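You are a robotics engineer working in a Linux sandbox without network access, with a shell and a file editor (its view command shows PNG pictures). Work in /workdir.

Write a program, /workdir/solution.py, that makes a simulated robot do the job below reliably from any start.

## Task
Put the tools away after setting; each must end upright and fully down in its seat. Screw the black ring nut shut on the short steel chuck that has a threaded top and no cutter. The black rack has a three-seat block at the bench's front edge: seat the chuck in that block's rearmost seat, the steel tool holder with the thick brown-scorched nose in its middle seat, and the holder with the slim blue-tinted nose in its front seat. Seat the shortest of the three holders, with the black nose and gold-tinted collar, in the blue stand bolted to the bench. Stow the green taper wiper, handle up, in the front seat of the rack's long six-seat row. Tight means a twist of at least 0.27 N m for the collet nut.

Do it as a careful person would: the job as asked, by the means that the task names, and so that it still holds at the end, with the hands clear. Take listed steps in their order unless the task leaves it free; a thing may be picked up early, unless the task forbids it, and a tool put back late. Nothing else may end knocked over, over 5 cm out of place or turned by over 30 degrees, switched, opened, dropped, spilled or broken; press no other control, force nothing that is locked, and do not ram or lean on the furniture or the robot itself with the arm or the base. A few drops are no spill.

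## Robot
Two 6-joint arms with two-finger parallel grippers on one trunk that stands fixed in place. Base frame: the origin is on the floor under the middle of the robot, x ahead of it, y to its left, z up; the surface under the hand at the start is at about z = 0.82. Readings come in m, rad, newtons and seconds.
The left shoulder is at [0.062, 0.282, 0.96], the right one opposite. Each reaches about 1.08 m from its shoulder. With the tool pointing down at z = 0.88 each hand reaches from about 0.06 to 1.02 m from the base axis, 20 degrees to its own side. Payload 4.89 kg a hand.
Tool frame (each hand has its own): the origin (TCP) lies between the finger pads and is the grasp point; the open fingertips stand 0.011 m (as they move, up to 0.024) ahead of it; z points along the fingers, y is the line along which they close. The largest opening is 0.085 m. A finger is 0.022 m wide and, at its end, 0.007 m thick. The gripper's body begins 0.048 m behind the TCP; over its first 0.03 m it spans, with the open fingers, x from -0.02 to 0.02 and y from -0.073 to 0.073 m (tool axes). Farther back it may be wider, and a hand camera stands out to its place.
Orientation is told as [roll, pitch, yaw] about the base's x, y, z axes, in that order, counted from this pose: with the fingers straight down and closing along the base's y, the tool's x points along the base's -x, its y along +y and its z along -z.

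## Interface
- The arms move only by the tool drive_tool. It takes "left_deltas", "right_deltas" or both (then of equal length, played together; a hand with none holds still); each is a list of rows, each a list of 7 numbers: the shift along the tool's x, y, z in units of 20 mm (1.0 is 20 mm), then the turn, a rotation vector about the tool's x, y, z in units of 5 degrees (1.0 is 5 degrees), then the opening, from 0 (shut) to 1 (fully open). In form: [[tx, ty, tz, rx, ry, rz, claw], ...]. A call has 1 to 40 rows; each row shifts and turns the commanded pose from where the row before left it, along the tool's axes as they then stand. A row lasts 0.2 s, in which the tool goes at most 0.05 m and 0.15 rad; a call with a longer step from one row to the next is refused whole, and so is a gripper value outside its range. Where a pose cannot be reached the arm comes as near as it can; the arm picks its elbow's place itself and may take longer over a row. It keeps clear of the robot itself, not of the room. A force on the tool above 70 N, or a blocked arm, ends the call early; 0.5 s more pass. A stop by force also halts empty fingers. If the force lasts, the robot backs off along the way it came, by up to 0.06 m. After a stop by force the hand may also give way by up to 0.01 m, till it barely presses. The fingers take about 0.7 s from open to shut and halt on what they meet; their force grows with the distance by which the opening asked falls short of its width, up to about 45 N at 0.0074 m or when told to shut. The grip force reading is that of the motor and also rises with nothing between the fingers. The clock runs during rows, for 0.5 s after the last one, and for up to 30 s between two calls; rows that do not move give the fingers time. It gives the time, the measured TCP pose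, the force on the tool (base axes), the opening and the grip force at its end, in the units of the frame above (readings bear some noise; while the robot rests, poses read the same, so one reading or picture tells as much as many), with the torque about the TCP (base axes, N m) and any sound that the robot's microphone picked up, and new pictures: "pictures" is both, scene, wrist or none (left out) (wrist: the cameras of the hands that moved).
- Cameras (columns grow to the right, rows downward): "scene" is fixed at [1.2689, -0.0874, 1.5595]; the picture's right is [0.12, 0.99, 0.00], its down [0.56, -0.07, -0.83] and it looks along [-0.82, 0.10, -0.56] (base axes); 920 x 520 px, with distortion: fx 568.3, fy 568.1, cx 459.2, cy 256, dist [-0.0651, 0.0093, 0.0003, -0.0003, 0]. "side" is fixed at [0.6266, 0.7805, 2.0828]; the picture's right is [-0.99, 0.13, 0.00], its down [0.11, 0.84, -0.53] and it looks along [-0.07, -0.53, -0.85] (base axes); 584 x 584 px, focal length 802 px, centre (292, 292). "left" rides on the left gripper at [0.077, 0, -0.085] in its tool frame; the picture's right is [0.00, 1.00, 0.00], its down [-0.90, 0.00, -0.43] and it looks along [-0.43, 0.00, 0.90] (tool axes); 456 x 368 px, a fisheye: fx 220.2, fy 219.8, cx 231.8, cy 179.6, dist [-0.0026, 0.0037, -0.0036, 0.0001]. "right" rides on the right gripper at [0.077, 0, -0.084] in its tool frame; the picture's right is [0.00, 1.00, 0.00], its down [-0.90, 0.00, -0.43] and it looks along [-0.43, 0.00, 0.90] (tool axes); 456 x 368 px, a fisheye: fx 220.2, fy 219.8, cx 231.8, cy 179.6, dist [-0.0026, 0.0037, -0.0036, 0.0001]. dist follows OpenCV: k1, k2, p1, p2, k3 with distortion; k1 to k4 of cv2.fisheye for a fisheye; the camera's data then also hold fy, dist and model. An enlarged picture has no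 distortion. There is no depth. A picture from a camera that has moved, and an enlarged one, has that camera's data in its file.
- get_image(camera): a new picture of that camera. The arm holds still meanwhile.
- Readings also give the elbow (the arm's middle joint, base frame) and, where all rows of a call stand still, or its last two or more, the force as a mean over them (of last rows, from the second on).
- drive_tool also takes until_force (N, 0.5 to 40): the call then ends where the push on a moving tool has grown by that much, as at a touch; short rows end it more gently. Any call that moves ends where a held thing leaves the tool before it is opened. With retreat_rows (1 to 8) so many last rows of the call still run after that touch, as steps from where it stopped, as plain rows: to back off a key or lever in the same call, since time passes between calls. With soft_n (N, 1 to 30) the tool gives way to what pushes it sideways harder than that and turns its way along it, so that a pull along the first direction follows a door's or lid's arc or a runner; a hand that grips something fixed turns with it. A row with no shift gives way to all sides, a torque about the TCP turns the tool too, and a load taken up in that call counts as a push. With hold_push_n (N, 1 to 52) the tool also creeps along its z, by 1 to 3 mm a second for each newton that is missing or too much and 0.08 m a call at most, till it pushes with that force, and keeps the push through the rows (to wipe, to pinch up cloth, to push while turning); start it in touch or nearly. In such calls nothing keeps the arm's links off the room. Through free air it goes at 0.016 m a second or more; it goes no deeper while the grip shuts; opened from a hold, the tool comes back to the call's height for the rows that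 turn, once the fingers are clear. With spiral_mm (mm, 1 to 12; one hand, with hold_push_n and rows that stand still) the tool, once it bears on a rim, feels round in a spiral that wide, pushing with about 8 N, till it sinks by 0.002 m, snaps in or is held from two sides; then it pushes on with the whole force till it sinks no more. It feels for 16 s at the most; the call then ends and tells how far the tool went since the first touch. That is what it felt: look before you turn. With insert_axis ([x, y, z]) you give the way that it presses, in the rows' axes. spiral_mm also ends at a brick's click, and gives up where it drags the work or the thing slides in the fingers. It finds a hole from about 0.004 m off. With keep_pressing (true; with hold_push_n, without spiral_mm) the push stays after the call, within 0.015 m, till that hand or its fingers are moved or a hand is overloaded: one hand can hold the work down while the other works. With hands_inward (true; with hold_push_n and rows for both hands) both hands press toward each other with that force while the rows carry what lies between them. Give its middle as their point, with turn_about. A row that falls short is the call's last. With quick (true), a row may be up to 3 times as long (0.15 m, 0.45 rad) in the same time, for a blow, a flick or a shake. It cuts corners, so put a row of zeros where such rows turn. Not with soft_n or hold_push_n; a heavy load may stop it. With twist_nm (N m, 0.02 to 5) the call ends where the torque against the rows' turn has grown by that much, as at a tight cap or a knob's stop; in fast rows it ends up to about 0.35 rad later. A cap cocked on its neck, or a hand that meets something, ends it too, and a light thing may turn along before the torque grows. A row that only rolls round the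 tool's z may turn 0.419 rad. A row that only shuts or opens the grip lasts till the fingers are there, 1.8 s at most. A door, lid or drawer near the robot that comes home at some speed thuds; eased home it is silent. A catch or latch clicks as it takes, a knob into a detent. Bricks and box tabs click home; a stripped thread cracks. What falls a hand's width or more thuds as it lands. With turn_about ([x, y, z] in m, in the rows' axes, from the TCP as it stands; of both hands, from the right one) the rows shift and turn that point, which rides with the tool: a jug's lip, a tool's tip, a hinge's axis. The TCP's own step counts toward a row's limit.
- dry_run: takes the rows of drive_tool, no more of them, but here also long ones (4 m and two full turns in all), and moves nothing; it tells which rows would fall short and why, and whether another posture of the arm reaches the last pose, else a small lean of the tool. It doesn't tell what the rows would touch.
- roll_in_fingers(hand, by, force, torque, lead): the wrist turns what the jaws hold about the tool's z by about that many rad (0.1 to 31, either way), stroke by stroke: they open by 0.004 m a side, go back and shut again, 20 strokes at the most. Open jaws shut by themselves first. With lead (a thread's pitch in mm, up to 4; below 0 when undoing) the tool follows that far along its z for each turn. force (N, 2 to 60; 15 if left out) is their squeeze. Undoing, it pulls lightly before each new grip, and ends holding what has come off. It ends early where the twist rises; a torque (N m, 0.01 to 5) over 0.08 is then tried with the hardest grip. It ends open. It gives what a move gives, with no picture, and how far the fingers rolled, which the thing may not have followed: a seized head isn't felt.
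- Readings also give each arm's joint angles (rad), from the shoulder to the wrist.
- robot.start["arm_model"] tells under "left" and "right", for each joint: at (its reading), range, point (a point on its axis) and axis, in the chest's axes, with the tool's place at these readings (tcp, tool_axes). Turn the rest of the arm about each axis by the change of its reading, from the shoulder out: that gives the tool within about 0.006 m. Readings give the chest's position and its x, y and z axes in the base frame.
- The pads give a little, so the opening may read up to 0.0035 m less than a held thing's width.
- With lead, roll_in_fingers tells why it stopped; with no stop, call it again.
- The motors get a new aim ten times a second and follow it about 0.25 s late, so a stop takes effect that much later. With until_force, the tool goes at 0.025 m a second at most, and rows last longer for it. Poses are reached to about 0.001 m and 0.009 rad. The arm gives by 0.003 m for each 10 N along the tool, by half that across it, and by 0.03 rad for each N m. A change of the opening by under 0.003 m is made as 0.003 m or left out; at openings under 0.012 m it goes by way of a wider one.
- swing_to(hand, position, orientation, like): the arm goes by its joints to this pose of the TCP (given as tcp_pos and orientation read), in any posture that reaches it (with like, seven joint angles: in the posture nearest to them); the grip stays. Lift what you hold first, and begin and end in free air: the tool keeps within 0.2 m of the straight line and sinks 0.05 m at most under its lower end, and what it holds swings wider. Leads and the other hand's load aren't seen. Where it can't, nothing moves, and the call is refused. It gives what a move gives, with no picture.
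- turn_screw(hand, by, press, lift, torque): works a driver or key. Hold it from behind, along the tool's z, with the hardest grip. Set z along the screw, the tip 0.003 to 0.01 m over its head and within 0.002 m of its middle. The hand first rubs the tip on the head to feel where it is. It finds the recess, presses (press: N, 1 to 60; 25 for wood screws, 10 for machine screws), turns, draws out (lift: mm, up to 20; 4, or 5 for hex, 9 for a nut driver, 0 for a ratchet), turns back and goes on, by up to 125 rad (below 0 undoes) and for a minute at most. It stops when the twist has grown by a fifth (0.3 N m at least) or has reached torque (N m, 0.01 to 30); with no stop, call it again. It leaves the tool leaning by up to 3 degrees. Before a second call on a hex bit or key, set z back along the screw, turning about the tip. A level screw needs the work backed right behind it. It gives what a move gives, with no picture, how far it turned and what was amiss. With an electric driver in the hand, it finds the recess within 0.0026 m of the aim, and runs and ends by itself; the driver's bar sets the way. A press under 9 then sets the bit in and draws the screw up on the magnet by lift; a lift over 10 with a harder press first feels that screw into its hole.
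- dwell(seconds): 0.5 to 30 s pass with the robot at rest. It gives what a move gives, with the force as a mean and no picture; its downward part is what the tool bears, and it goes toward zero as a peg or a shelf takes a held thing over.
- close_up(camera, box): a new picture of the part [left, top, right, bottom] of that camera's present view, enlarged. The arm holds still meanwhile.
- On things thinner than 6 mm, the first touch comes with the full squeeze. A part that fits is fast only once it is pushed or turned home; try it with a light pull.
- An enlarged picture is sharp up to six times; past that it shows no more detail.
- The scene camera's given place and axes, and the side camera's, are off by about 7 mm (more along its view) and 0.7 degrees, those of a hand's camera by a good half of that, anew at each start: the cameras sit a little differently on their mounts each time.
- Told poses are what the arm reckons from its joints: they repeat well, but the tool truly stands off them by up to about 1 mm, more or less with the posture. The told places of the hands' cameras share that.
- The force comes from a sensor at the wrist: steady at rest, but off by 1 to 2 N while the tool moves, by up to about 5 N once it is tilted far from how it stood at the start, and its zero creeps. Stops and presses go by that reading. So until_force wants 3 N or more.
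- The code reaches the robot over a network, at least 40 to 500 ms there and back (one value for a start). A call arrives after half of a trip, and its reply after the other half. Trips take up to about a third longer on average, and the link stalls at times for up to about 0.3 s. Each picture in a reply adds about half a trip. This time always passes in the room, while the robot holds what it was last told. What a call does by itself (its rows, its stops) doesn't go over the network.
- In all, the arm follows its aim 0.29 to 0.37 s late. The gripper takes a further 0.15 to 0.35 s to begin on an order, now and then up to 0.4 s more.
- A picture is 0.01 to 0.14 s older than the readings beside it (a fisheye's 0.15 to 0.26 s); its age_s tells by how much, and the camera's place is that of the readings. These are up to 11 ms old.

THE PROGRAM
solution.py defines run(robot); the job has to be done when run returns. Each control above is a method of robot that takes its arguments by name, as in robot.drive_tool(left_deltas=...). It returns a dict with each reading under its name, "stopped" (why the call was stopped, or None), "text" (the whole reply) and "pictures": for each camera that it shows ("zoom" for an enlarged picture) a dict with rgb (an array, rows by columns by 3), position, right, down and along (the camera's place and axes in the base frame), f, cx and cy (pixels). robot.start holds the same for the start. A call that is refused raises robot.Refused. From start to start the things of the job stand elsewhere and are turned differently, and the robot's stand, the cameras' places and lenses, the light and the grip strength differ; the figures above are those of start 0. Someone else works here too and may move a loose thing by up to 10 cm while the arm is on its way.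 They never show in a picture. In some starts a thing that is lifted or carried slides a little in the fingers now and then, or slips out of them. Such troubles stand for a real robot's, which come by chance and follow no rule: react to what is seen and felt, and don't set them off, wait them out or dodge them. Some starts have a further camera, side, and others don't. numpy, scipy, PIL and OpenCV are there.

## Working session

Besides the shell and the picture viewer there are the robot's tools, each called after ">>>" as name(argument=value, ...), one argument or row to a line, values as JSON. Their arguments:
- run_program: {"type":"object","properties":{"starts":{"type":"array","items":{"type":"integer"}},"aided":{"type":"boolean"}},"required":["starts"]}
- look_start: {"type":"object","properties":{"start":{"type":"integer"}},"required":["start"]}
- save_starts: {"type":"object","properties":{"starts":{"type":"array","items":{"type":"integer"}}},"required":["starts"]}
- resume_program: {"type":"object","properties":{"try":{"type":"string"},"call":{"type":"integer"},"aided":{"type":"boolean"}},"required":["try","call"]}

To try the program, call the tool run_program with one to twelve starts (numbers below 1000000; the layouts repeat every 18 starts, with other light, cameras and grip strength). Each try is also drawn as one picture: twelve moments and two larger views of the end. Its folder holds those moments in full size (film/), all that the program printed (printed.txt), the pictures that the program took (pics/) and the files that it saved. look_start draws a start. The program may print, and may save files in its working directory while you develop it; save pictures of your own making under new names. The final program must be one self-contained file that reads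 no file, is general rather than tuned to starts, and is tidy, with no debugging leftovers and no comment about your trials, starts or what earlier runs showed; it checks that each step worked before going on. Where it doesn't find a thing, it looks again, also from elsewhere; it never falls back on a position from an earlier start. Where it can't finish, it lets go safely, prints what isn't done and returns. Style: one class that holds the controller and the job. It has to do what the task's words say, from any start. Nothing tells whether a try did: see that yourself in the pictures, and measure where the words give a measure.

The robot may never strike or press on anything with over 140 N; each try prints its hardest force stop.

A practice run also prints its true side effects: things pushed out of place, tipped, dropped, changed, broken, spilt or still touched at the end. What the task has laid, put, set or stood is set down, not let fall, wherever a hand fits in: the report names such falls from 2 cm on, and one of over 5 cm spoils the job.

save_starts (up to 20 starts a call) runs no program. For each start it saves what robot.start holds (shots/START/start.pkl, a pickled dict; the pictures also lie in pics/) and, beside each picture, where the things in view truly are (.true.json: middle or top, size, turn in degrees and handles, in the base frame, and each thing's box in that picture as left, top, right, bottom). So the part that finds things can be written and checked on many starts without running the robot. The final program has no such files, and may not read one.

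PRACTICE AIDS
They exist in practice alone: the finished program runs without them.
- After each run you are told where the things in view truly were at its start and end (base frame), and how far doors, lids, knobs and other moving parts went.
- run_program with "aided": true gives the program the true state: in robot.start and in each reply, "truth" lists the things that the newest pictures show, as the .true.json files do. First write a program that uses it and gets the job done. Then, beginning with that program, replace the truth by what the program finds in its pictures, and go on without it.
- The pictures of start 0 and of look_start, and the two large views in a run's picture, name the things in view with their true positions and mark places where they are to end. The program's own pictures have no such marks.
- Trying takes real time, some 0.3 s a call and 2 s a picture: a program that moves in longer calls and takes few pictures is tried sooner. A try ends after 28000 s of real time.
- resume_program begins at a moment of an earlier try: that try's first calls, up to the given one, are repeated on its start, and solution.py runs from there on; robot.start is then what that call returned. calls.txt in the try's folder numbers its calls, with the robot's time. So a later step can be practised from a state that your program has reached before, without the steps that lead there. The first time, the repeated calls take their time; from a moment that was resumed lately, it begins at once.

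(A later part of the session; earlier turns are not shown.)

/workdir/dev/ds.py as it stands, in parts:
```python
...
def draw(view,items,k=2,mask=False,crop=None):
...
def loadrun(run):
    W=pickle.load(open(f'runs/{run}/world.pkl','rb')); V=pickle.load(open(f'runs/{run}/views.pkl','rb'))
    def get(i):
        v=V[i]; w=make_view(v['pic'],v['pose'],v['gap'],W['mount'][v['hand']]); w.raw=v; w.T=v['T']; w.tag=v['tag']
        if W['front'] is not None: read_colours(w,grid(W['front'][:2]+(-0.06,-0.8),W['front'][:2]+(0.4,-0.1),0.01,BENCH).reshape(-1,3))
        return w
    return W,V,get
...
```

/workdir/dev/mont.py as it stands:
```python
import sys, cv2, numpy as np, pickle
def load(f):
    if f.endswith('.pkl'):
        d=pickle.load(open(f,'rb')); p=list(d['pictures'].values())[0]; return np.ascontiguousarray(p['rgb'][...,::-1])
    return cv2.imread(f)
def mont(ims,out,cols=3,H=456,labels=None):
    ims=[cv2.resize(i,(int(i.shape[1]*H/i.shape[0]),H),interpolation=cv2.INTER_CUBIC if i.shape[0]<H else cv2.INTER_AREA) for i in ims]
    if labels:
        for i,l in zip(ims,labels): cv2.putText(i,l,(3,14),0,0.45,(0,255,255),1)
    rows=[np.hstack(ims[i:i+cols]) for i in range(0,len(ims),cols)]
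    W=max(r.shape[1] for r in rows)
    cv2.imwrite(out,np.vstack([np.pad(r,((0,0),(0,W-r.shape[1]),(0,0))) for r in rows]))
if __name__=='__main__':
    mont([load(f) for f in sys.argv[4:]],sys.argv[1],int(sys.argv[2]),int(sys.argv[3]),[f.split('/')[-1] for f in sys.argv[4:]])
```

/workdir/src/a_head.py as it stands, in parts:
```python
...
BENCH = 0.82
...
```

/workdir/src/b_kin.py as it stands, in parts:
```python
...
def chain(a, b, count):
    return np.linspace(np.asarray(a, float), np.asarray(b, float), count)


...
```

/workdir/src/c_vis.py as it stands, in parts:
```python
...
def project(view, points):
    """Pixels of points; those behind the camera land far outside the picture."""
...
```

>>> run_program(
  starts=[2,4,5,7,8,9,10,11],
  aided=true,
)

```text
start 2: the program ran to its end; ended at 766 s after 352 calls; force stops 0; side effects: none; picture: runs/014_start2/film.png
truly, at the start (base frame, m): collet chuck middle [0.82, 0.12, 0.882], turned -90.0 degrees; taper wiper middle [0.654, 0.13, 0.873], turned -13.0 degrees; rack seat 7 top [0.57, 0.455, 1.008], turned -90.0 degrees; rack seat 3 top [0.754, 0.317, 1.008], turned -90.0 degrees; tool holder middle [0.612, -0.263, 0.907], turned 101.0 degrees; rack seat 2 top [0.649, 0.311, 1.008], turned -90.0 degrees; tool holder middle [0.621, -0.135, 0.912], turned 101.0 degrees; rack seat 1 top [0.562, 0.303, 1.008], turned -90.0 degrees; tool holder middle [0.614, -0.022, 0.897], turned 133.0 degrees; assembly stand top [0.82, 0.12, 0.832], turned -90.0 degrees
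truly, at the end (base frame, m): collet chuck middle [0.82, 0.12, 0.882], turned -90.0 degrees; taper wiper middle [0.57, 0.454, 1.064], turned -14.0 degrees; rack seat 7 top [0.57, 0.455, 1.008], turned -90.0 degrees; rack seat 3 top [0.754, 0.317, 1.008], turned -90.0 degrees; tool holder middle [0.649, 0.312, 1.095], turned 101.0 degrees; rack seat 2 top [0.649, 0.311, 1.008], turned -90.0 degrees; tool holder middle [0.563, 0.304, 1.1], turned 161.0 degrees; rack seat 1 top [0.562, 0.303, 1.008], turned -90.0 degrees; tool holder middle [0.614, -0.022, 0.897], turned 133.0 degrees; assembly stand top [0.82, 0.12, 0.832], turned -90.0 degrees
Not done: screwing the nut shut (the collet nut slipped in the fingers).
Not done: seating the chuck (its nut is not shut).
Not done: seating the black-nosed holder (its seat is taken by the chuck).
#57 MISHAP the collet nut slipped in the fingers; #126 MISHAP no free spot for the collet nut; #154 MISHAP the collet nut slipped in the fingers; #321 MISHAP its seat is taken by the chuck; #352 UNDONE screwing the nut shut the collet nut slipped in the fingers; #352 UNDONE seating the chuck its nut is not shut; #352 UNDONE seating the black-nosed holder its seat is taken by the chuck

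start 4: the program ran to its end; ended at 611 s after 288 calls; force stops 0; side effects: none; picture: runs/014_start4/film.png
truly, at the start (base frame, m): collet chuck middle [0.77, 0.07, 0.882], turned -90.0 degrees; taper wiper middle [0.537, 0.096, 0.873], turned -161.0 degrees; rack seat 7 top [0.52, 0.405, 1.008], turned -90.0 degrees; rack seat 3 top [0.704, 0.267, 1.008], turned -90.0 degrees; tool holder middle [0.57, -0.419, 0.907], turned -68.0 degrees; rack seat 2 top [0.599, 0.261, 1.008], turned -90.0 degrees; tool holder middle [0.559, -0.175, 0.912], turned -69.0 degrees; rack seat 1 top [0.512, 0.253, 1.008], turned -90.0 degrees; tool holder middle [0.562, -0.079, 0.897], turned 164.0 degrees; assembly stand top [0.77, 0.07, 0.832], turned -90.0 degrees
truly, at the end (base frame, m): collet chuck middle [0.622, 0.235, 0.852], turned 43.0 degrees; taper wiper middle [0.52, 0.405, 1.064], turned -117.0 degrees; rack seat 7 top [0.52, 0.405, 1.008], turned -90.0 degrees; rack seat 3 top [0.704, 0.267, 1.008], turned -90.0 degrees; tool holder middle [0.599, 0.261, 1.095], turned 0.0 degrees; rack seat 2 top [0.599, 0.261, 1.008], turned -90.0 degrees; tool holder middle [0.513, 0.253, 1.1], turned -11.0 degrees; rack seat 1 top [0.512, 0.253, 1.008], turned -90.0 degrees; tool holder middle [0.77, 0.069, 0.91], turned 163.0 degrees; assembly stand top [0.77, 0.07, 0.832], turned -90.0 degrees
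Not done: seating the chuck (the chuck was not found).
#59 MISHAP the collet nut slipped in the fingers; #105 twist 0.45 top 0.939 at 708.462; #120 MISHAP the chuck slipped in the fingers; #170 MISHAP the chuck was not found; #184 MISHAP the brown-nosed holder slipped in the fingers; #288 UNDONE seating the chuck the chuck was not found

start 5: the program ran to its end; ended at 450 s after 208 calls; force stops 0; side effects: none; picture: runs/014_start5/film.png
truly, at the start (base frame, m): collet chuck middle [0.77, 0.07, 0.882], turned -90.0 degrees; taper wiper middle [0.539, 0.07, 0.873], turned -6.0 degrees; rack seat 7 top [0.52, 0.405, 1.008], turned -90.0 degrees; rack seat 3 top [0.704, 0.267, 1.008], turned -90.0 degrees; tool holder middle [0.557, -0.393, 0.907], turned 169.0 degrees; rack seat 2 top [0.599, 0.261, 1.008], turned -90.0 degrees; tool holder middle [0.585, -0.175, 0.912], turned 12.0 degrees; rack seat 1 top [0.512, 0.253, 1.008], turned -90.0 degrees; tool holder middle [0.599, -0.079, 0.897], turned 177.0 degrees; assembly stand top [0.77, 0.07, 0.832], turned -90.0 degrees
truly, at the end (base frame, m): collet chuck middle [0.704, 0.267, 1.057], turned -87.0 degrees; taper wiper middle [0.52, 0.405, 1.064], turned -5.0 degrees; rack seat 7 top [0.52, 0.405, 1.008], turned -90.0 degrees; rack seat 3 top [0.704, 0.267, 1.008], turned -90.0 degrees; tool holder middle [0.599, 0.261, 1.095], turned -100.0 degrees; rack seat 2 top [0.599, 0.261, 1.008], turned -90.0 degrees; tool holder middle [0.513, 0.254, 1.1], turned 72.0 degrees; rack seat 1 top [0.512, 0.253, 1.008], turned -90.0 degrees; tool holder middle [0.769, 0.07, 0.91], turned 177.0 degrees; assembly stand top [0.77, 0.07, 0.832], turned -90.0 degrees
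#82 twist 0.41 top 0.938 at 703.764

start 7: the program ran to its end; ended at 439 s after 203 calls; force stops 0; side effects: none; picture: runs/014_start7/film.png
truly, at the start (base frame, m): collet chuck middle [0.77, 0.07, 0.882], turned -90.0 degrees; taper wiper middle [0.455, 0.042, 0.873], turned -87.0 degrees; rack seat 7 top [0.52, 0.405, 1.008], turned -90.0 degrees; rack seat 3 top [0.704, 0.267, 1.008], turned -90.0 degrees; tool holder middle [0.581, -0.404, 0.907], turned -171.0 degrees; rack seat 2 top [0.599, 0.261, 1.008], turned -90.0 degrees; tool holder middle [0.575, -0.2, 0.912], turned -90.0 degrees; rack seat 1 top [0.512, 0.253, 1.008], turned -90.0 degrees; tool holder middle [0.619, -0.048, 0.897], turned -114.0 degrees; assembly stand top [0.77, 0.07, 0.832], turned -90.0 degrees; tube cap middle [0.75, -0.27, 0.906], turned -90.0 degrees; collet nut middle [0.67, -0.15, 0.831], turned -90.0 degrees; end mill tube middle [0.75, -0.27, 0.866], turned -90.0 degrees; 12 mm end mill middle [0.77, -0.149, 0.869], turned -50.0 degrees; 12 mm end mill middle [0.77, -0.111, 0.869], turned -70.0 degrees; 12 mm end mill middle [0.77, -0.073, 0.869], turned -90.0 degrees
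truly, at the end (base frame, m): collet chuck middle [0.704, 0.267, 1.057], turned -82.0 degrees; taper wiper middle [0.52, 0.405, 1.064], turned -76.0 degrees; rack seat 7 top [0.52, 0.405, 1.008], turned -90.0 degrees; rack seat 3 top [0.704, 0.267, 1.008], turned -90.0 degrees; tool holder middle [0.6, 0.261, 1.095], turned -81.0 degrees; rack seat 2 top [0.599, 0.261, 1.008], turned -90.0 degrees; tool holder middle [0.513, 0.254, 1.1], turned -30.0 degrees; rack seat 1 top [0.512, 0.253, 1.008], turned -90.0 degrees; tool holder middle [0.77, 0.069, 0.91], turned -113.0 degrees; assembly stand top [0.77, 0.07, 0.832], turned -90.0 degrees
#84 twist 0.41 top 0.939 at 699.295

start 8: the program ran to its end; ended at 506 s after 226 calls; force stops 0; side effects: none; picture: runs/014_start8/film.png
truly, at the start (base frame, m): collet chuck middle [0.77, 0.07, 0.882], turned -90.0 degrees; taper wiper middle [0.505, 0.082, 0.873], turned -140.0 degrees; rack seat 7 top [0.52, 0.405, 1.008], turned -90.0 degrees; rack seat 3 top [0.704, 0.267, 1.008], turned -90.0 degrees; tool holder middle [0.582, -0.286, 0.907], turned 110.0 degrees; rack seat 2 top [0.599, 0.261, 1.008], turned -90.0 degrees; tool holder middle [0.57, -0.17, 0.912], turned -176.0 degrees; rack seat 1 top [0.512, 0.253, 1.008], turned -90.0 degrees; tool holder middle [0.576, -0.076, 0.897], turned -10.0 degrees; assembly stand top [0.77, 0.07, 0.832], turned -90.0 degrees
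truly, at the end (base frame, m): collet chuck middle [0.704, 0.267, 1.057], turned -98.0 degrees; taper wiper middle [0.52, 0.405, 1.064], turned -120.0 degrees; rack seat 7 top [0.52, 0.405, 1.008], turned -90.0 degrees; rack seat 3 top [0.704, 0.267, 1.008], turned -90.0 degrees; tool holder middle [0.599, 0.26, 1.095], turned 172.0 degrees; rack seat 2 top [0.599, 0.261, 1.008], turned -90.0 degrees; tool holder middle [0.512, 0.253, 1.1], turned -117.0 degrees; rack seat 1 top [0.512, 0.253, 1.008], turned -90.0 degrees; tool holder middle [0.77, 0.069, 0.91], turned -10.0 degrees; assembly stand top [0.77, 0.07, 0.832], turned -90.0 degrees
#57 MISHAP the collet nut slipped in the fingers; #106 twist 0.41 top 0.94 at 728.172

start 9: the program ran to its end; ended at 439 s after 207 calls; force stops 0; side effects: none; picture: runs/014_start9/film.png
truly, at the start (base frame, m): collet chuck middle [0.77, 0.07, 0.882], turned -90.0 degrees; taper wiper middle [0.566, 0.076, 0.873], turned 117.0 degrees; rack seat 7 top [0.52, 0.405, 1.008], turned -90.0 degrees; rack seat 3 top [0.704, 0.267, 1.008], turned -90.0 degrees; tool holder middle [0.585, -0.357, 0.907], turned -33.0 degrees; rack seat 2 top [0.599, 0.261, 1.008], turned -90.0 degrees; tool holder middle [0.584, -0.159, 0.912], turned 15.0 degrees; rack seat 1 top [0.512, 0.253, 1.008], turned -90.0 degrees; tool holder middle [0.611, -0.04, 0.897], turned -171.0 degrees; assembly stand top [0.77, 0.07, 0.832], turned -90.0 degrees; collet nut middle [0.67, -0.15, 0.831], turned -90.0 degrees; tube cap middle [0.75, -0.27, 0.906], turned -90.0 degrees; 12 mm end mill middle [0.77, -0.111, 0.869], turned -70.0 degrees
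truly, at the end (base frame, m): collet chuck middle [0.704, 0.266, 1.057], turned -100.0 degrees; taper wiper middle [0.52, 0.405, 1.064], turned 136.0 degrees; rack seat 7 top [0.52, 0.405, 1.008], turned -90.0 degrees; rack seat 3 top [0.704, 0.267, 1.008], turned -90.0 degrees; tool holder middle [0.6, 0.261, 1.095], turned 37.0 degrees; rack seat 2 top [0.599, 0.261, 1.008], turned -90.0 degrees; tool holder middle [0.513, 0.253, 1.1], turned 75.0 degrees; rack seat 1 top [0.512, 0.253, 1.008], turned -90.0 degrees; tool holder middle [0.77, 0.069, 0.91], turned -171.0 degrees; assembly stand top [0.77, 0.07, 0.832], turned -90.0 degrees
#84 twist 0.49 top 0.938 at 721.354

start 10: the program ran to its end; ended at 448 s after 203 calls; force stops 0; side effects: none; picture: runs/014_start10/film.png
truly, at the start (base frame, m): collet chuck middle [0.77, 0.07, 0.882], turned -90.0 degrees; taper wiper middle [0.472, 0.047, 0.873], turned -160.0 degrees; rack seat 7 top [0.52, 0.405, 1.008], turned -90.0 degrees; rack seat 3 top [0.704, 0.267, 1.008], turned -90.0 degrees; tool holder middle [0.574, -0.359, 0.907], turned 108.0 degrees; rack seat 2 top [0.599, 0.261, 1.008], turned -90.0 degrees; tool holder middle [0.572, -0.183, 0.912], turned 57.0 degrees; rack seat 1 top [0.512, 0.253, 1.008], turned -90.0 degrees; tool holder middle [0.62, -0.049, 0.897], turned -136.0 degrees; assembly stand top [0.77, 0.07, 0.832], turned -90.0 degrees
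truly, at the end (base frame, m): collet chuck middle [0.704, 0.267, 1.057], turned -81.0 degrees; taper wiper middle [0.52, 0.405, 1.064], turned -150.0 degrees; rack seat 7 top [0.52, 0.405, 1.008], turned -90.0 degrees; rack seat 3 top [0.704, 0.267, 1.008], turned -90.0 degrees; tool holder middle [0.599, 0.261, 1.095], turned -172.0 degrees; rack seat 2 top [0.599, 0.261, 1.008], turned -90.0 degrees; tool holder middle [0.512, 0.254, 1.1], turned 117.0 degrees; rack seat 1 top [0.512, 0.253, 1.008], turned -90.0 degrees; tool holder middle [0.77, 0.07, 0.91], turned -137.0 degrees; assembly stand top [0.77, 0.07, 0.832], turned -90.0 degrees
#84 twist 0.36 top 0.939 at 700.957; #85 twist 0.47 top 0.939 at 700.957

start 11: the program ran to its end; ended at 444 s after 207 calls; force stops 0; side effects: none; picture: runs/014_start11/film.png
truly, at the start (base frame, m): collet chuck middle [0.77, 0.07, 0.882], turned -90.0 degrees; taper wiper middle [0.626, 0.04, 0.873], turned -117.0 degrees; rack seat 7 top [0.52, 0.405, 1.008], turned -90.0 degrees; rack seat 3 top [0.704, 0.267, 1.008], turned -90.0 degrees; tool holder middle [0.57, -0.405, 0.907], turned 85.0 degrees; rack seat 2 top [0.599, 0.261, 1.008], turned -90.0 degrees; tool holder middle [0.569, -0.158, 0.912], turned 138.0 degrees; rack seat 1 top [0.512, 0.253, 1.008], turned -90.0 degrees; tool holder middle [0.527, -0.043, 0.897], turned -177.0 degrees; assembly stand top [0.77, 0.07, 0.832], turned -90.0 degrees
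truly, at the end (base frame, m): collet chuck middle [0.704, 0.267, 1.057], turned -81.0 degrees; taper wiper middle [0.52, 0.405, 1.064], turned -98.0 degrees; rack seat 7 top [0.52, 0.405, 1.008], turned -90.0 degrees; rack seat 3 top [0.704, 0.267, 1.008], turned -90.0 degrees; tool holder middle [0.599, 0.261, 1.095], turned 175.0 degrees; rack seat 2 top [0.599, 0.261, 1.008], turned -90.0 degrees; tool holder middle [0.512, 0.253, 1.1], turned -162.0 degrees; rack seat 1 top [0.512, 0.253, 1.008], turned -90.0 degrees; tool holder middle [0.769, 0.069, 0.91], turned -127.0 degrees; assembly stand top [0.77, 0.07, 0.832], turned -90.0 degrees
#85 twist 0.39 top 0.938 at 709.666; #86 twist 0.46 top 0.938 at 709.666
```

```bash
cd /workdir; grep -v '^   #\|look [0-9]' runs/014_start2/log.txt | sed -n '/located nut/,/located brown/p' | cut -c1-200; echo; grep -n -B3 -A3 'MISHAP' runs/014_start4/log.txt | cut -c1-230; grep -B3 'MISHAP' runs/014_start8/log.txt | cut -c1-230
```

```text
#48 located nut [ 0.721 -0.1    0.82 ] [0. 0. 1.] 0.46 err [1.1 0.3 0.1] tilt 0.0 true 0
#51 recheck nut [-0.3  0.  -0. ] err [0.8 0.3 0.1] tilt 0.0 true 0
#53 recheck nut [-0.2  0.1 -0. ] err [0.6 0.4 0.1] tilt 0.0 true 0
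#57 MISHAP the collet nut slipped in the fingers
#63 chuck err [1.1 0.2 0. ] tilt 0.0 true 0
#67 located nut [ 0.699 -0.122  0.839] [ 0.012 -0.039 -0.999] 0.40 err [ 1.3  0.5 -3.6] tilt 177.7 true 0
#71 recheck nut [-2.  -1.4 -0. ] err [-0.7 -0.9 -3.6] tilt 177.7 true 0
#73 recheck nut [-0.2 -0.2 -0. ] err [-0.9 -1.1 -3.6] tilt 177.7 true 0
#81 held nut shift [ 16.5   1.8 -18.1] turn 6.9 err [  6.2 -23.6   1. ] tilt 94.8 true 90
#90 chuck err [ 1.2 -0.   0.1] tilt 0.0 true 0
#94 located nut [ 0.71  -0.054  0.842] [-0.336  0.942 -0.02 ] 0.42 err [ 1.3  0.8 -2.6] tilt 91.1 true 90
#97 recheck nut [ 0.1 -0.4 -0. ] err [ 1.4  0.4 -2.6] tilt 91.1 true 90
#99 recheck nut [-0.5 -0.  -0. ] err [ 0.9  0.4 -2.6] tilt 91.1 true 90
#105 held nut shift [-0.3  1.   0.1] turn 2.2 err [ 0.8 -0.3 -2.7] tilt 89.3 true 93
#113 chuck err [ 0.9 -0.1  0.3] tilt 0.0 true 0
#117 located nut [ 0.73  -0.031  0.844] [-0.358  0.932 -0.056] 0.28 err [-0.1  1.5 -0.4] tilt 93.2 true 90
#121 recheck nut [-1.4 -2.  -0. ] err [-1.5 -0.5 -0.4] tilt 93.2 true 90
#123 recheck nut [-0.7  0.6 -0. ] err [-2.2  0.  -0.4] tilt 93.2 true 90
#126 MISHAP no free spot for the collet nut
#128 held nut shift [-1.  -0.4  3.3] turn 4.1 err [ 0.1 -0.1 -2.9] tilt 89.2 true 90
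#131 held nut shift [-0.5 -0.1 -0.3] turn 1.5 err [-0.4 -0.1  1. ] tilt 1.4 true 177
#140 chuck err [ 1.  -0.1  0.2] tilt 0.0 true 0
#144 located nut [0.697 0.037 0.841] [ 0.035  0.006 -0.999] 0.47 err [ 0.6  0.2 -2. ] tilt 178.0 true 179
#148 recheck nut [-2.2 -1.5 -0. ] err [-1.7 -1.3 -2. ] tilt 178.0 true 179
#150 recheck nut [-0.1 -0.3  0. ] err [-1.7 -1.6 -2. ] tilt 178.0 true 179
#154 MISHAP the collet nut slipped in the fingers
#161 chuck err [ 1.  -0.   0.1] tilt 0.0 true 0
#165 located nut [0.69  0.031 0.841] [-0.005 -0.069 -0.998] 0.44 err [ 1.4  0.2 -1.3] tilt 176.1 true 180
#169 recheck nut [-2.8 -1.4  0. ] err [-1.4 -1.3 -1.3] tilt 176.1 true 180
#171 recheck nut [-0.1 -0.   0. ] err [-1.5 -1.3 -1.3] tilt 176.1 true 180
#180 held nut shift [ 0.2  1.9 -1.5] turn 3.4 err [-1.2 -0.5  0.9] tilt 83.7 true 90
#189 chuck err [ 1.   0.  -0.1] tilt 0.0 true 0
#193 located nut [0.707 0.029 0.845] [-0.422  0.906 -0.025] 0.36 err [ 1.6  0.5 -0.5] tilt 91.4 true 90
#196 recheck nut [ 0.1 -0.3 -0. ] err [ 1.8  0.2 -0.5] tilt 91.4 true 90
#198 recheck nut [ 0.2 -0.2 -0. ] err [ 2.   0.  -0.5] tilt 91.4 true 90
#204 held nut shift [-0.   1.2  1.7] turn 2.2 err [ 0.9 -0.4 -1.7] tilt 89.1 true 90
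#212 chuck err [0.9 0.1 0.1] tilt 0.0 true 0
#216 located nut [0.647 0.022 0.846] [-0.095  0.995 -0.041] 0.33 err [1.3 0.1 0.5] tilt 92.4 true 90
#219 recheck nut [-0.6  0.3 -0. ] err [0.7 0.3 0.5] tilt 92.4 true 90
#221 recheck nut [ 0.1  0.7 -0. ] err [0.8 1.  0.5] tilt 92.4 true 90
#228 held nut shift [-0.  -0.6  1.9] turn 3.4 err [ 1.2  0.9 -0.4] tilt 89.1 true 90
#236 chuck err [ 1.1 -0.1 -0.2] tilt 0.0 true 0
#240 located nut [0.691 0.026 0.844] [0.23  0.973 0.019] 0.29 err [ 0.9 -0.1 -0.5] tilt 88.9 true 90
#243 recheck nut [-0.1 -0.3 -0. ] err [ 0.8 -0.4 -0.5] tilt 88.9 true 90
#245 recheck nut [-0.2 -0.3 -0. ] err [ 0.6 -0.7 -0.5] tilt 88.9 true 90
#251 held nut shift [-0.2  1.   1.8] turn 1.0 err [ 0.2 -1.3 -1.8] tilt 87.7 true 90
#259 chuck err [ 1.1  0.1 -0.1] tilt 0.0 true 0
#263 located nut [0.695 0.027 0.843] [0.225 0.974 0.013] 0.40 err [ 1.6 -0.1 -0.6] tilt 89.2 true 90
#266 recheck nut [-0.4 -0.5 -0. ] err [ 1.2 -0.6 -0.6] tilt 89.2 true 90
#268 recheck nut [ 0.1 -0.4 -0. ] err [ 1.3 -1.  -0.6] tilt 89.2 true 90
#274 held nut shift [0.1 1.  1.2] turn 1.4 err [ 0.3 -1.3 -2. ] tilt 87.9 true 90
#283 located brown [ 0.612 -0.264  0.82 ] [0. 0. 1.] 0.33 err [-0.5 -1.1 -0. ] tilt 0.0 true 0

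68-   #57 t110 l 6  [0.6708, -0.1492, 0.8632] [ 0.3 -0.2 49.7] F [-0.7, -0.5, -2.3] T [0.07, -0.1, -0.01] gap 0.0491 36.8 
69-   #58 t112 l 8  [0.6715, -0.1494, 0.982] [ 0.3 -0.2 49.7] F [-0.2, -0.1, -1.7] T [0.01, -0.04, -0.02] gap 0.0491 36.5 
70-   #59 t114 l 24  [0.69, -0.1069, 0.9823] [ 0.3  0.  67.6] F [-0.3, -0.9, -0.3] T [0.14, -0.05, -0.01] gap 0.0248 1.6 stopped in row 6 (left hand): the held thing left the tool; the commanded pose is now the  heard: thud
71:#59 MISHAP the collet nut slipped in the fingers
72-   #61 t117 l 1  [0.6902, -0.1067, 0.9824] [ 0.2 -0.1 67.6] F [-0.2, -0.4, -0.2] T [0.06, -0.03, 0.0] gap 0.05 0.1 
73-   #62 t120 l 11  [0.7722, 0.072, 1.0221] [  0.  -20.   24.1] F [-0.3, 1.1, -1.3] T [-0.11, -0.06, 0.01] gap 0.05 0.1 
74-#63 look 24 look_around<measure_chuck
--
138-   #118 t250 l 1  [0.7698, 0.0698, 0.9247] [ -0.2 -14.8 -19.9] F [-0.5, 1.0, -0.2] T [-0.07, -0.04, 0.03] gap 0.0483 36.1 
139-   #119 t253 l 10  [0.7703, 0.0706, 0.9741] [ -0.2 -14.8 -19.9] F [-1.0, 0.3, -11.7] T [-0.07, -0.18, 0.01] gap 0.0483 36.2 
140-   #120 t255 l 12  [0.7236, 0.0922, 1.1381] [  0.2 -15.  -20. ] F [-0.1, 0.4, -1.0] T [-0.08, -0.04, 0.01] gap 0.0 23.4 stopped in row 10 (left hand): the held thing left the tool; the commanded pose is now the heard: thud, th
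141:#120 MISHAP the chuck slipped in the fingers
142-   #122 t258 l 1  [0.7235, 0.0922, 1.138] [  0.2 -14.9 -20.1] F [-0.1, 0.7, -1.7] T [-0.11, -0.07, 0.0] gap 0.0497 0.0 
143-   #123 t260 l 6  [0.6751, 0.1164, 1.0527] [  0.2 -19.9 -26.2] F [0.0, 1.0, -1.3] T [-0.16, -0.06, 0.0] gap 0.0497 0.0 
144-#124 look 35 look_around<locate
--
188-#168 look 55 look_around<locate
189-   #169 t366 r 13  [0.7197, -0.0122, 1.0316] [  0.  -35.1  87.8] F [-0.4, -0.3, 0.8] T [-0.06, -0.01, -0.07] gap 0.0853 0.1 
190-#170 look 56 look_around<locate
191:#170 MISHAP the chuck was not found
192-Traceback (most recent call last):
193-  File "solution.py", line 1362, in attempt
194-    if step(*arguments):
--
221-   #182 t390 r 6  [0.5698, -0.4178, 0.9452] [  0.2 -45.2 -60.2] F [2.1, 1.7, 3.6] T [0.09, 0.16, -0.03] gap 0.0284 36.9 
222-   #183 t394 r 13  [0.5703, -0.4177, 1.1744] [  0.  -45.1 -60.1] F [0.7, 0.1, -11.5] T [-0.02, 0.08, -0.03] gap 0.0284 36.4 
223-   #184 t401 r 34  [0.6, 0.2592, 1.1724] [  0.2 -44.9  29.8] F [0.1, -1.0, -10.6] T [0.03, 0.14, 0.04] gap 0.0273 36.6 
224:#184 MISHAP the brown-nosed holder slipped in the fingers
225-#186 look 61 look_at_held<look_at_held
226-#186 held brown shift [19.7 -0.8 18.1] turn 1.1 err [ 1.4 -0.8 -1.1] tilt 0.8 true 1
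227-   #187 t405 r 3  [0.6001, 0.2593, 1.1923] [  0.1 -44.9  29.7] F [0.0, -0.7, -11.0] T [0.02, 0.09, 0.01] gap 0.0273 36.4 
   #55 t117 l 1  [0.6693, -0.1506, 0.8434] [   0.     0.3 -150.2] F [0.8, -0.1, 0.0] T [0.01, 0.11, 0.01] gap 0.05 29.6 
   #56 t119 l 6  [0.6692, -0.1506, 0.8635] [   0.     0.3 -150.2] F [0.5, 0.4, -2.5] T [-0.03, 0.1, -0.02] gap 0.05 29.1 
   #57 t121 l 8  [0.6693, -0.1499, 0.9638] [   0.2    0.4 -150.2] F [0.5, -0.2, -0.1] T [0.05, 0.08, -0.05] gap 0.032 1.9 stopped in row 7 (left hand): the held thing left the tool; the commanded pose is now the 
#57 MISHAP the collet nut slipped in the fingers
```

View /workdir/runs/014_start4/film.png

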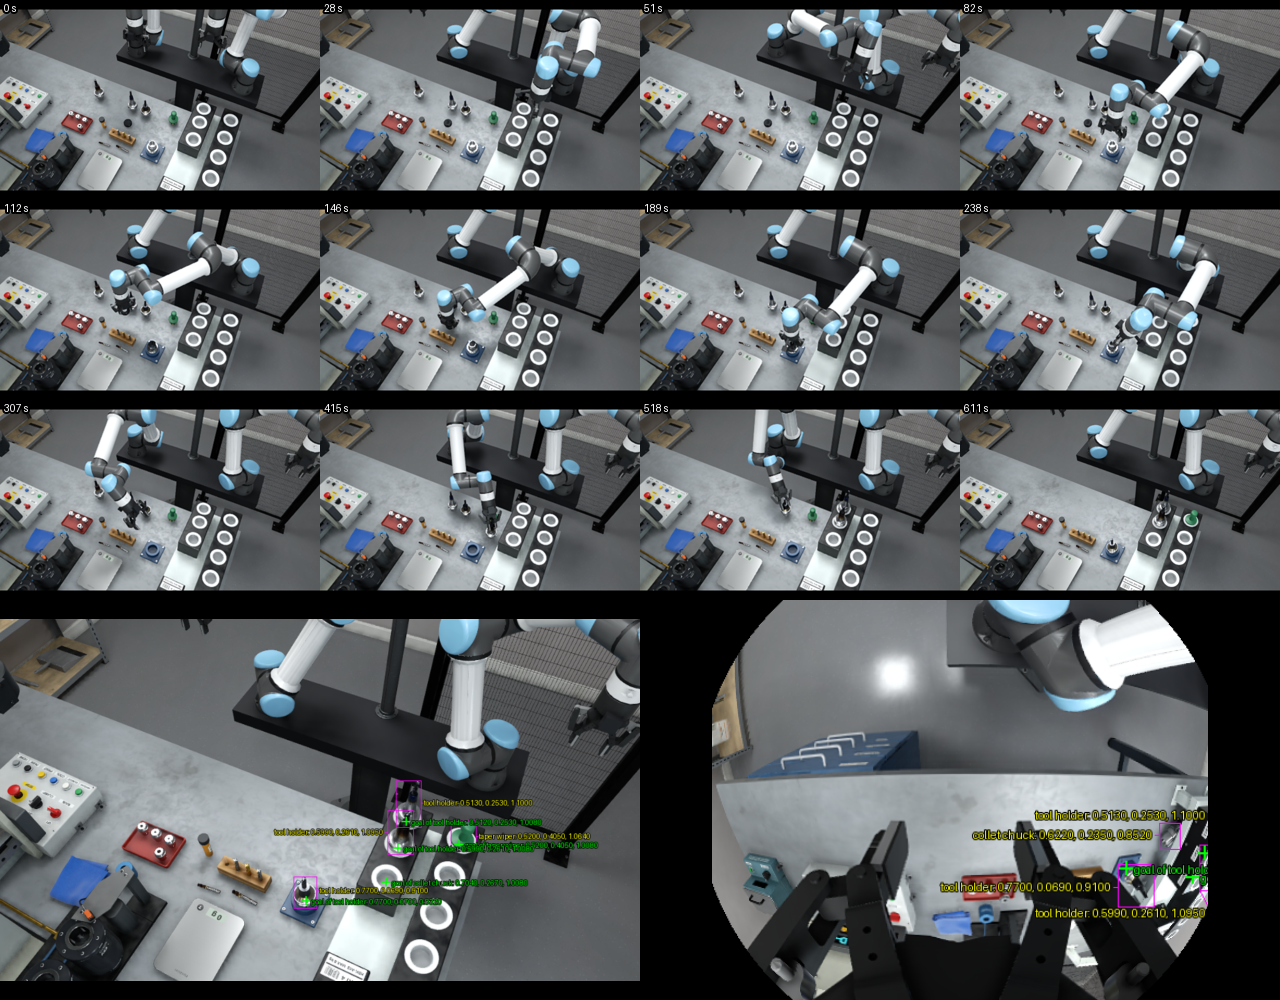

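```bash
cd /workdir; cat > tmp/a6.py <<'EOF'
exec(open('dev/ds.py').read())
W,V,get=loadrun('014_start4')
print(W['front'])
ims=[]
for i in (35,36,38,42,55,56):
    v=get(i); print(i,v.origin,v.T['chuck']); ims.append(draw(v,[],2))
mont(ims,'tmp/m.png',3,500)
EOF
python tmp/a6.py
```

```text
[0.513 0.252 1.038]
35 [0.58  0.165 1.106] {'name': 'collet chuck', 'centre': [0.622, 0.235, 0.852], 'size': [0.063, 0.063, 0.098], 'yaw': 43.0, 'tilt': 90, 'foot_top_z': [0.818, 0.885]}
36 [ 0.579 -0.073  1.057] {'name': 'collet chuck', 'centre': [0.622, 0.235, 0.852], 'size': [0.063, 0.063, 0.098], 'yaw': 43.0, 'tilt': 90, 'foot_top_z': [0.818, 0.885]}
38 [ 0.58  -0.176  1.295] {'name': 'collet chuck', 'centre': [0.622, 0.235, 0.852], 'size': [0.063, 0.063, 0.098], 'yaw': 43.0, 'tilt': 90, 'foot_top_z': [0.818, 0.885]}
42 [0.514 0.047 1.061] {'name': 'collet chuck', 'centre': [0.622, 0.235, 0.852], 'size': [0.063, 0.063, 0.098], 'yaw': 43.0, 'tilt': 90, 'foot_top_z': [0.818, 0.885]}
55 [0.514 0.048 1.062] {'name': 'collet chuck', 'centre': [0.622, 0.235, 0.852], 'size': [0.063, 0.063, 0.098], 'yaw': 43.0, 'tilt': 90, 'foot_top_z': [0.818, 0.885]}
56 [ 0.713 -0.123  1.061] {'name': 'collet chuck', 'centre': [0.622, 0.235, 0.852], 'size': [0.063, 0.063, 0.098], 'yaw': 43.0, 'tilt': 90, 'foot_top_z': [0.818, 0.885]}
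```

View /workdir/tmp/m.png

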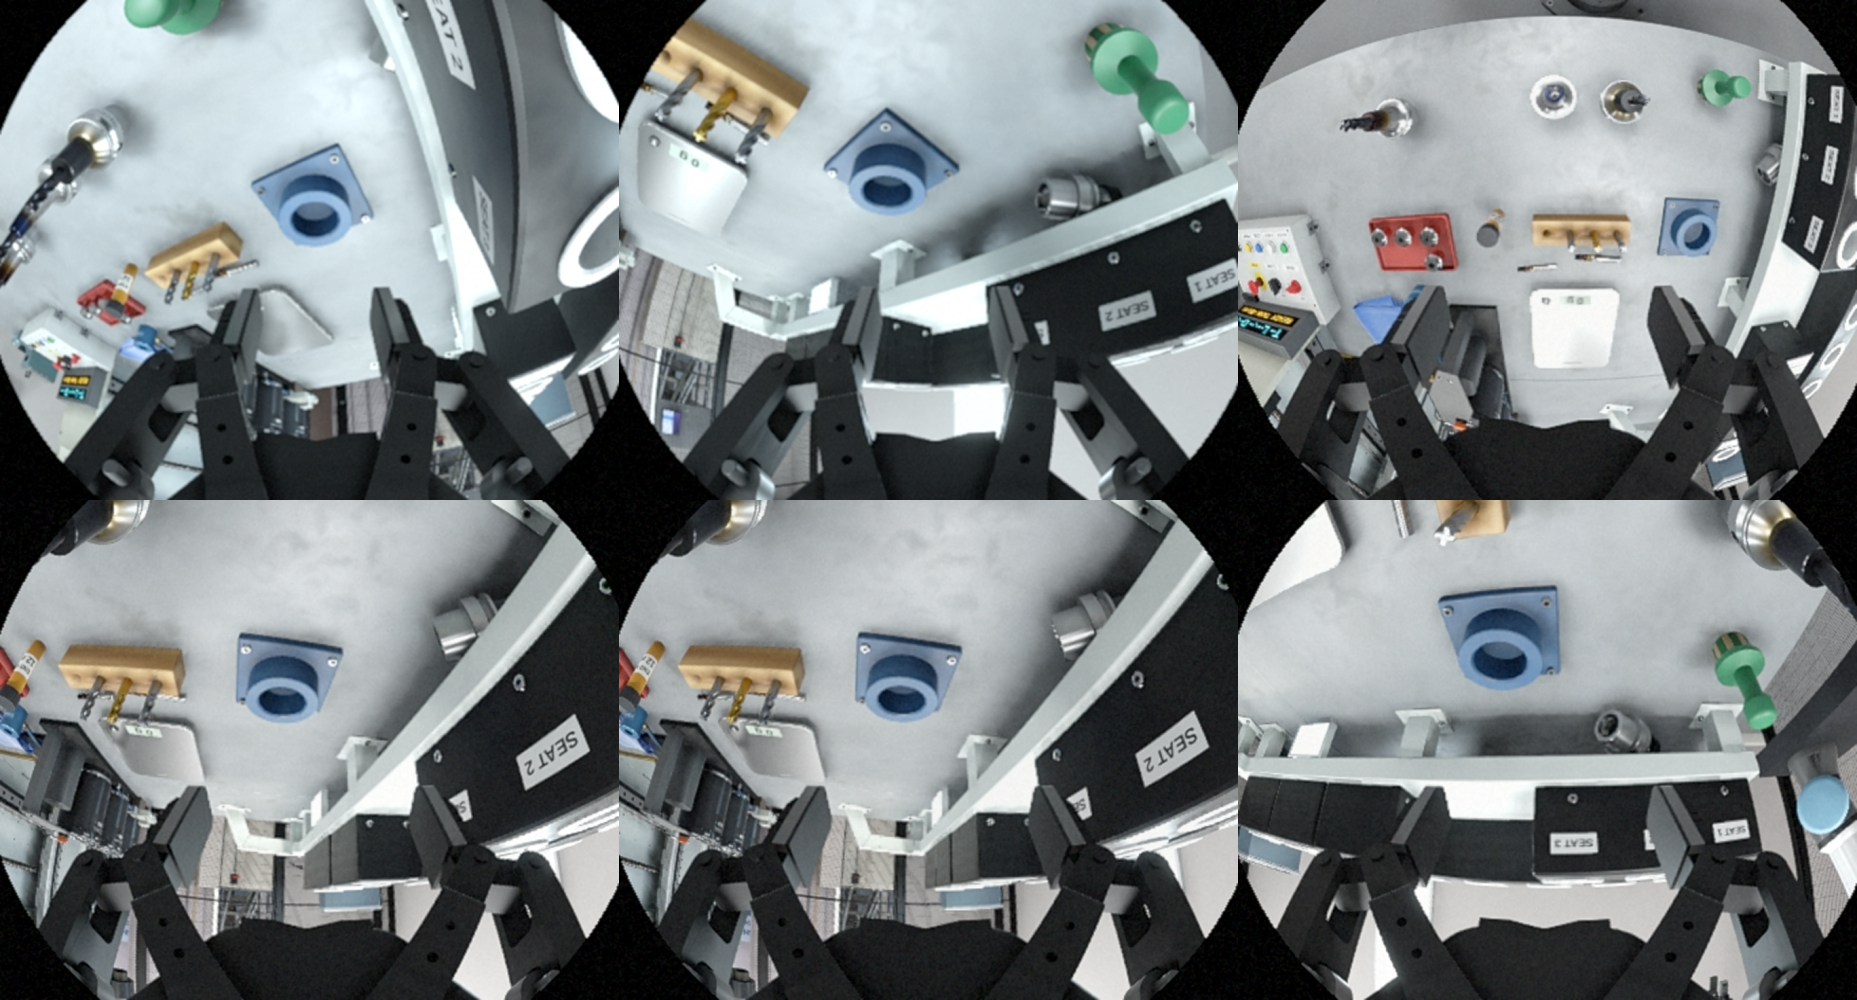

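```bash
cd /workdir; cat > tmp/a7.py <<'EOF'
exec(open('dev/ds.py').read())
W,V,get=loadrun('014_start4')
F=W['front']*[1,1,0]+[0,0,BENCH]
def box(lo,hi):
    P=[]
    for ax in range(3):
        o=[a for a in range(3) if a!=ax]
        for u,w in product((0,1),(0,1)):
            a=np.array(lo,float); a[o[0]]=(lo,hi)[u][o[0]]; a[o[1]]=(lo,hi)[w][o[1]]; b=a.copy(); b[ax]=hi[ax]
            P.append(chain(a,b,int(abs(hi[ax]-lo[ax])/0.004)+2))
    return np.vstack(P)+F
def ray(v,px):
    q=(np.array(px)-v.centre)/v.focal; t=np.linalg.norm(q); return np.r_[np.sin(t)*q/t,np.cos(t)]@v.axes
def onz(v,px,z): r=ray(v,px); return v.origin+r*(z-v.origin[2])/r[2]-F
def P(x,y,ox,oy): return ((x-ox)/1.358,(y-oy)/1.358)
a,b,c=get(56),get(36),get(38)
if __name__=='__main__':
  for p in ((1396,714),(1448,708),(1697,706),(1740,704)): print('56',onz(a,P(*p,1238,500),0.824))
  for p in ((871,255),(899,240),(1140,130)): print('36',onz(b,P(*p,619,0),0.824))
  for p in ((1759,61),(1760,97),(1726,279),(1718,305)): print('38',onz(c,P(*p,1238,0),0.824))
  for i in range(18): print(i,V[i]['tag'],V[i]['pic']['position']-F)
  ims=[draw(get(i),[],2) for i in (3,4,9,10,12,16)]
  mont(ims,'tmp/m.png',3,500)
EOF
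python tmp/a7.py
```

```text
56 [ 0.447 -0.059  0.004]
56 [ 0.358 -0.065  0.004]
56 [ 0.011 -0.057  0.004]
56 [-0.061 -0.064  0.004]
36 [ 0.447 -0.058  0.004]
36 [ 0.372 -0.06   0.004]
36 [ 0.005 -0.054  0.004]
38 [-0.065 -0.068  0.004]
38 [ 0.002 -0.063  0.004]
38 [ 0.373 -0.067  0.004]
38 [ 0.442 -0.066  0.004]
0 look_from<find_rack [-0.039  0.049  0.584]
1 look_from<measure_rack [0.032 0.038 0.513]
2 look_from<measure_rack [0.116 0.063 0.453]
3 look_from<measure_rack [0.042 0.202 0.428]
4 look_from<measure_rack [-0.1    0.074  0.375]
5 look_from<measure_rack [0.123 0.048 0.494]
6 look_from<measure_rack [ 0.1   -0.022  0.454]
7 look_from<measure_rack [ 0.013 -0.062  0.473]
8 look_from<measure_rack [-0.011 -0.154  0.48 ]
9 look_from<measure_rack [-0.11  -0.164  0.443]
10 look_from<measure_rack [-0.116 -0.171  0.357]
11 look_from<measure_rack [-0.154  0.011  0.428]
12 look_from<measure_rack [-0.071 -0.014  0.473]
13 look_from<overview [ 0.024 -0.231  0.472]
14 look_from<overview [ 0.063 -0.432  0.471]
15 look_from<overview [ 0.043 -0.66   0.473]
16 look_from<overview [-0.171 -0.582  0.44 ]
17 look_from<overview [-0.171 -0.281  0.441]
```

View /workdir/tmp/m.png

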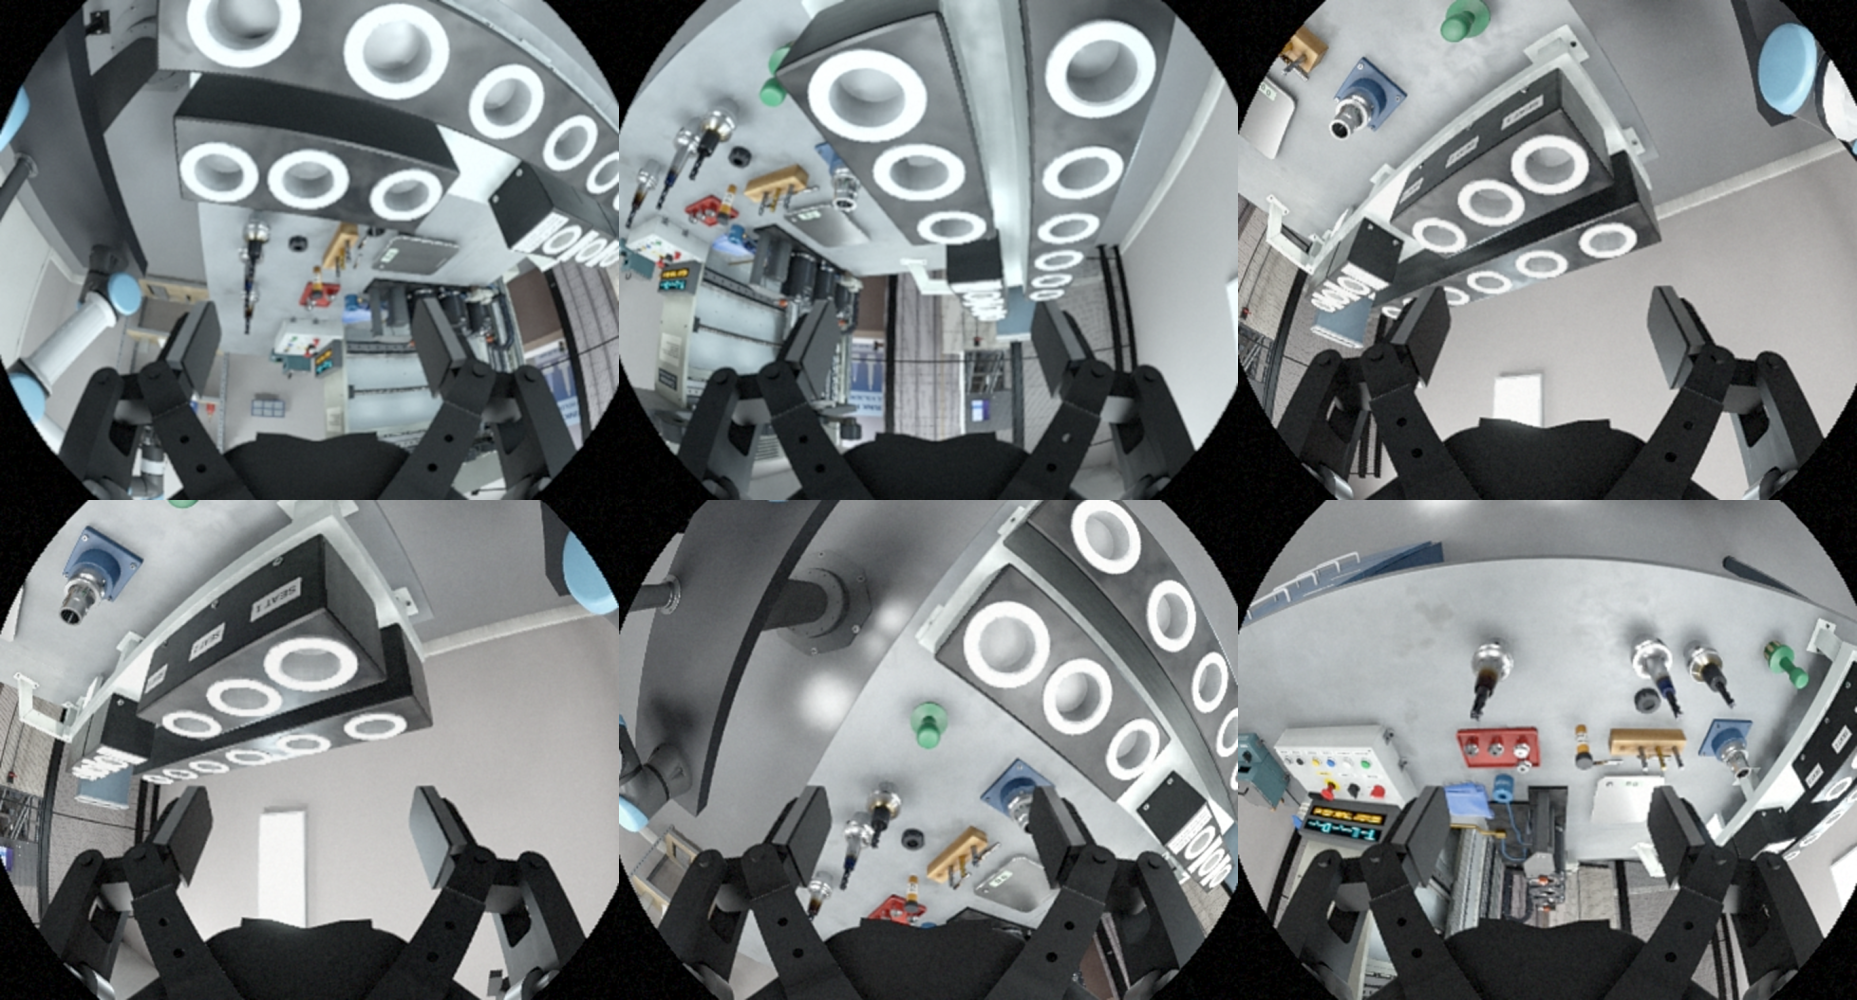

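```bash
cd /workdir; cat > tmp/a8.py <<'EOF'
__name__='x'; exec(open('tmp/a7.py').read())
def ony(v,px,y): r=ray(v,px); return v.origin+r*(F[1]+y-v.origin[1])/r[1]-F
for y in (-0.04,-0.05,-0.06):
    print(y,[ony(a,P(1545,q,1238,500),y)[2].round(3) for q in (757,779)],ony(c,P(1783,170,1238,0),y)[2].round(3),[ony(b,P(1050,q,619,0),y)[2].round(3) for q in (228,255)])
B=[((-0.05,-0.05,0.085),(0.75,0.2,0.115)),((-0.05,-0.05,0),(-0.01,-0.01,0.085)),((0.39,-0.05,0),(0.43,-0.01,0.085)),((-0.066,-0.066,0),(0.004,0.004,0.005)),((0.374,-0.066,0),(0.444,0.004,0.005)),((-0.047,-0.044,0.115),(0.24,0.056,0.218))]
ims=[]
for i in (56,36,38,9):
    v=get(i); im=draw(v,[],2)
    for k,(lo,hi) in enumerate(B):
        for p in project(v,box(lo,hi)): cv2.circle(im,tuple(((p+.5)*2).clip(-999,9999).astype(int).tolist()),1,[(0,0,255),(255,0,0),(255,0,0),(0,255,255),(0,255,255),(0,255,0)][k],-1)
    ims.append(im)
mont(ims,'tmp/m.png',2,640)
EOF
python tmp/a8.py
```

```text
-0.04 [np.float64(0.069), np.float64(0.099)] 0.066 [np.float64(0.068), np.float64(0.099)]
-0.05 [np.float64(0.074), np.float64(0.103)] 0.077 [np.float64(0.074), np.float64(0.104)]
-0.06 [np.float64(0.079), np.float64(0.108)] 0.087 [np.float64(0.08), np.float64(0.109)]
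```

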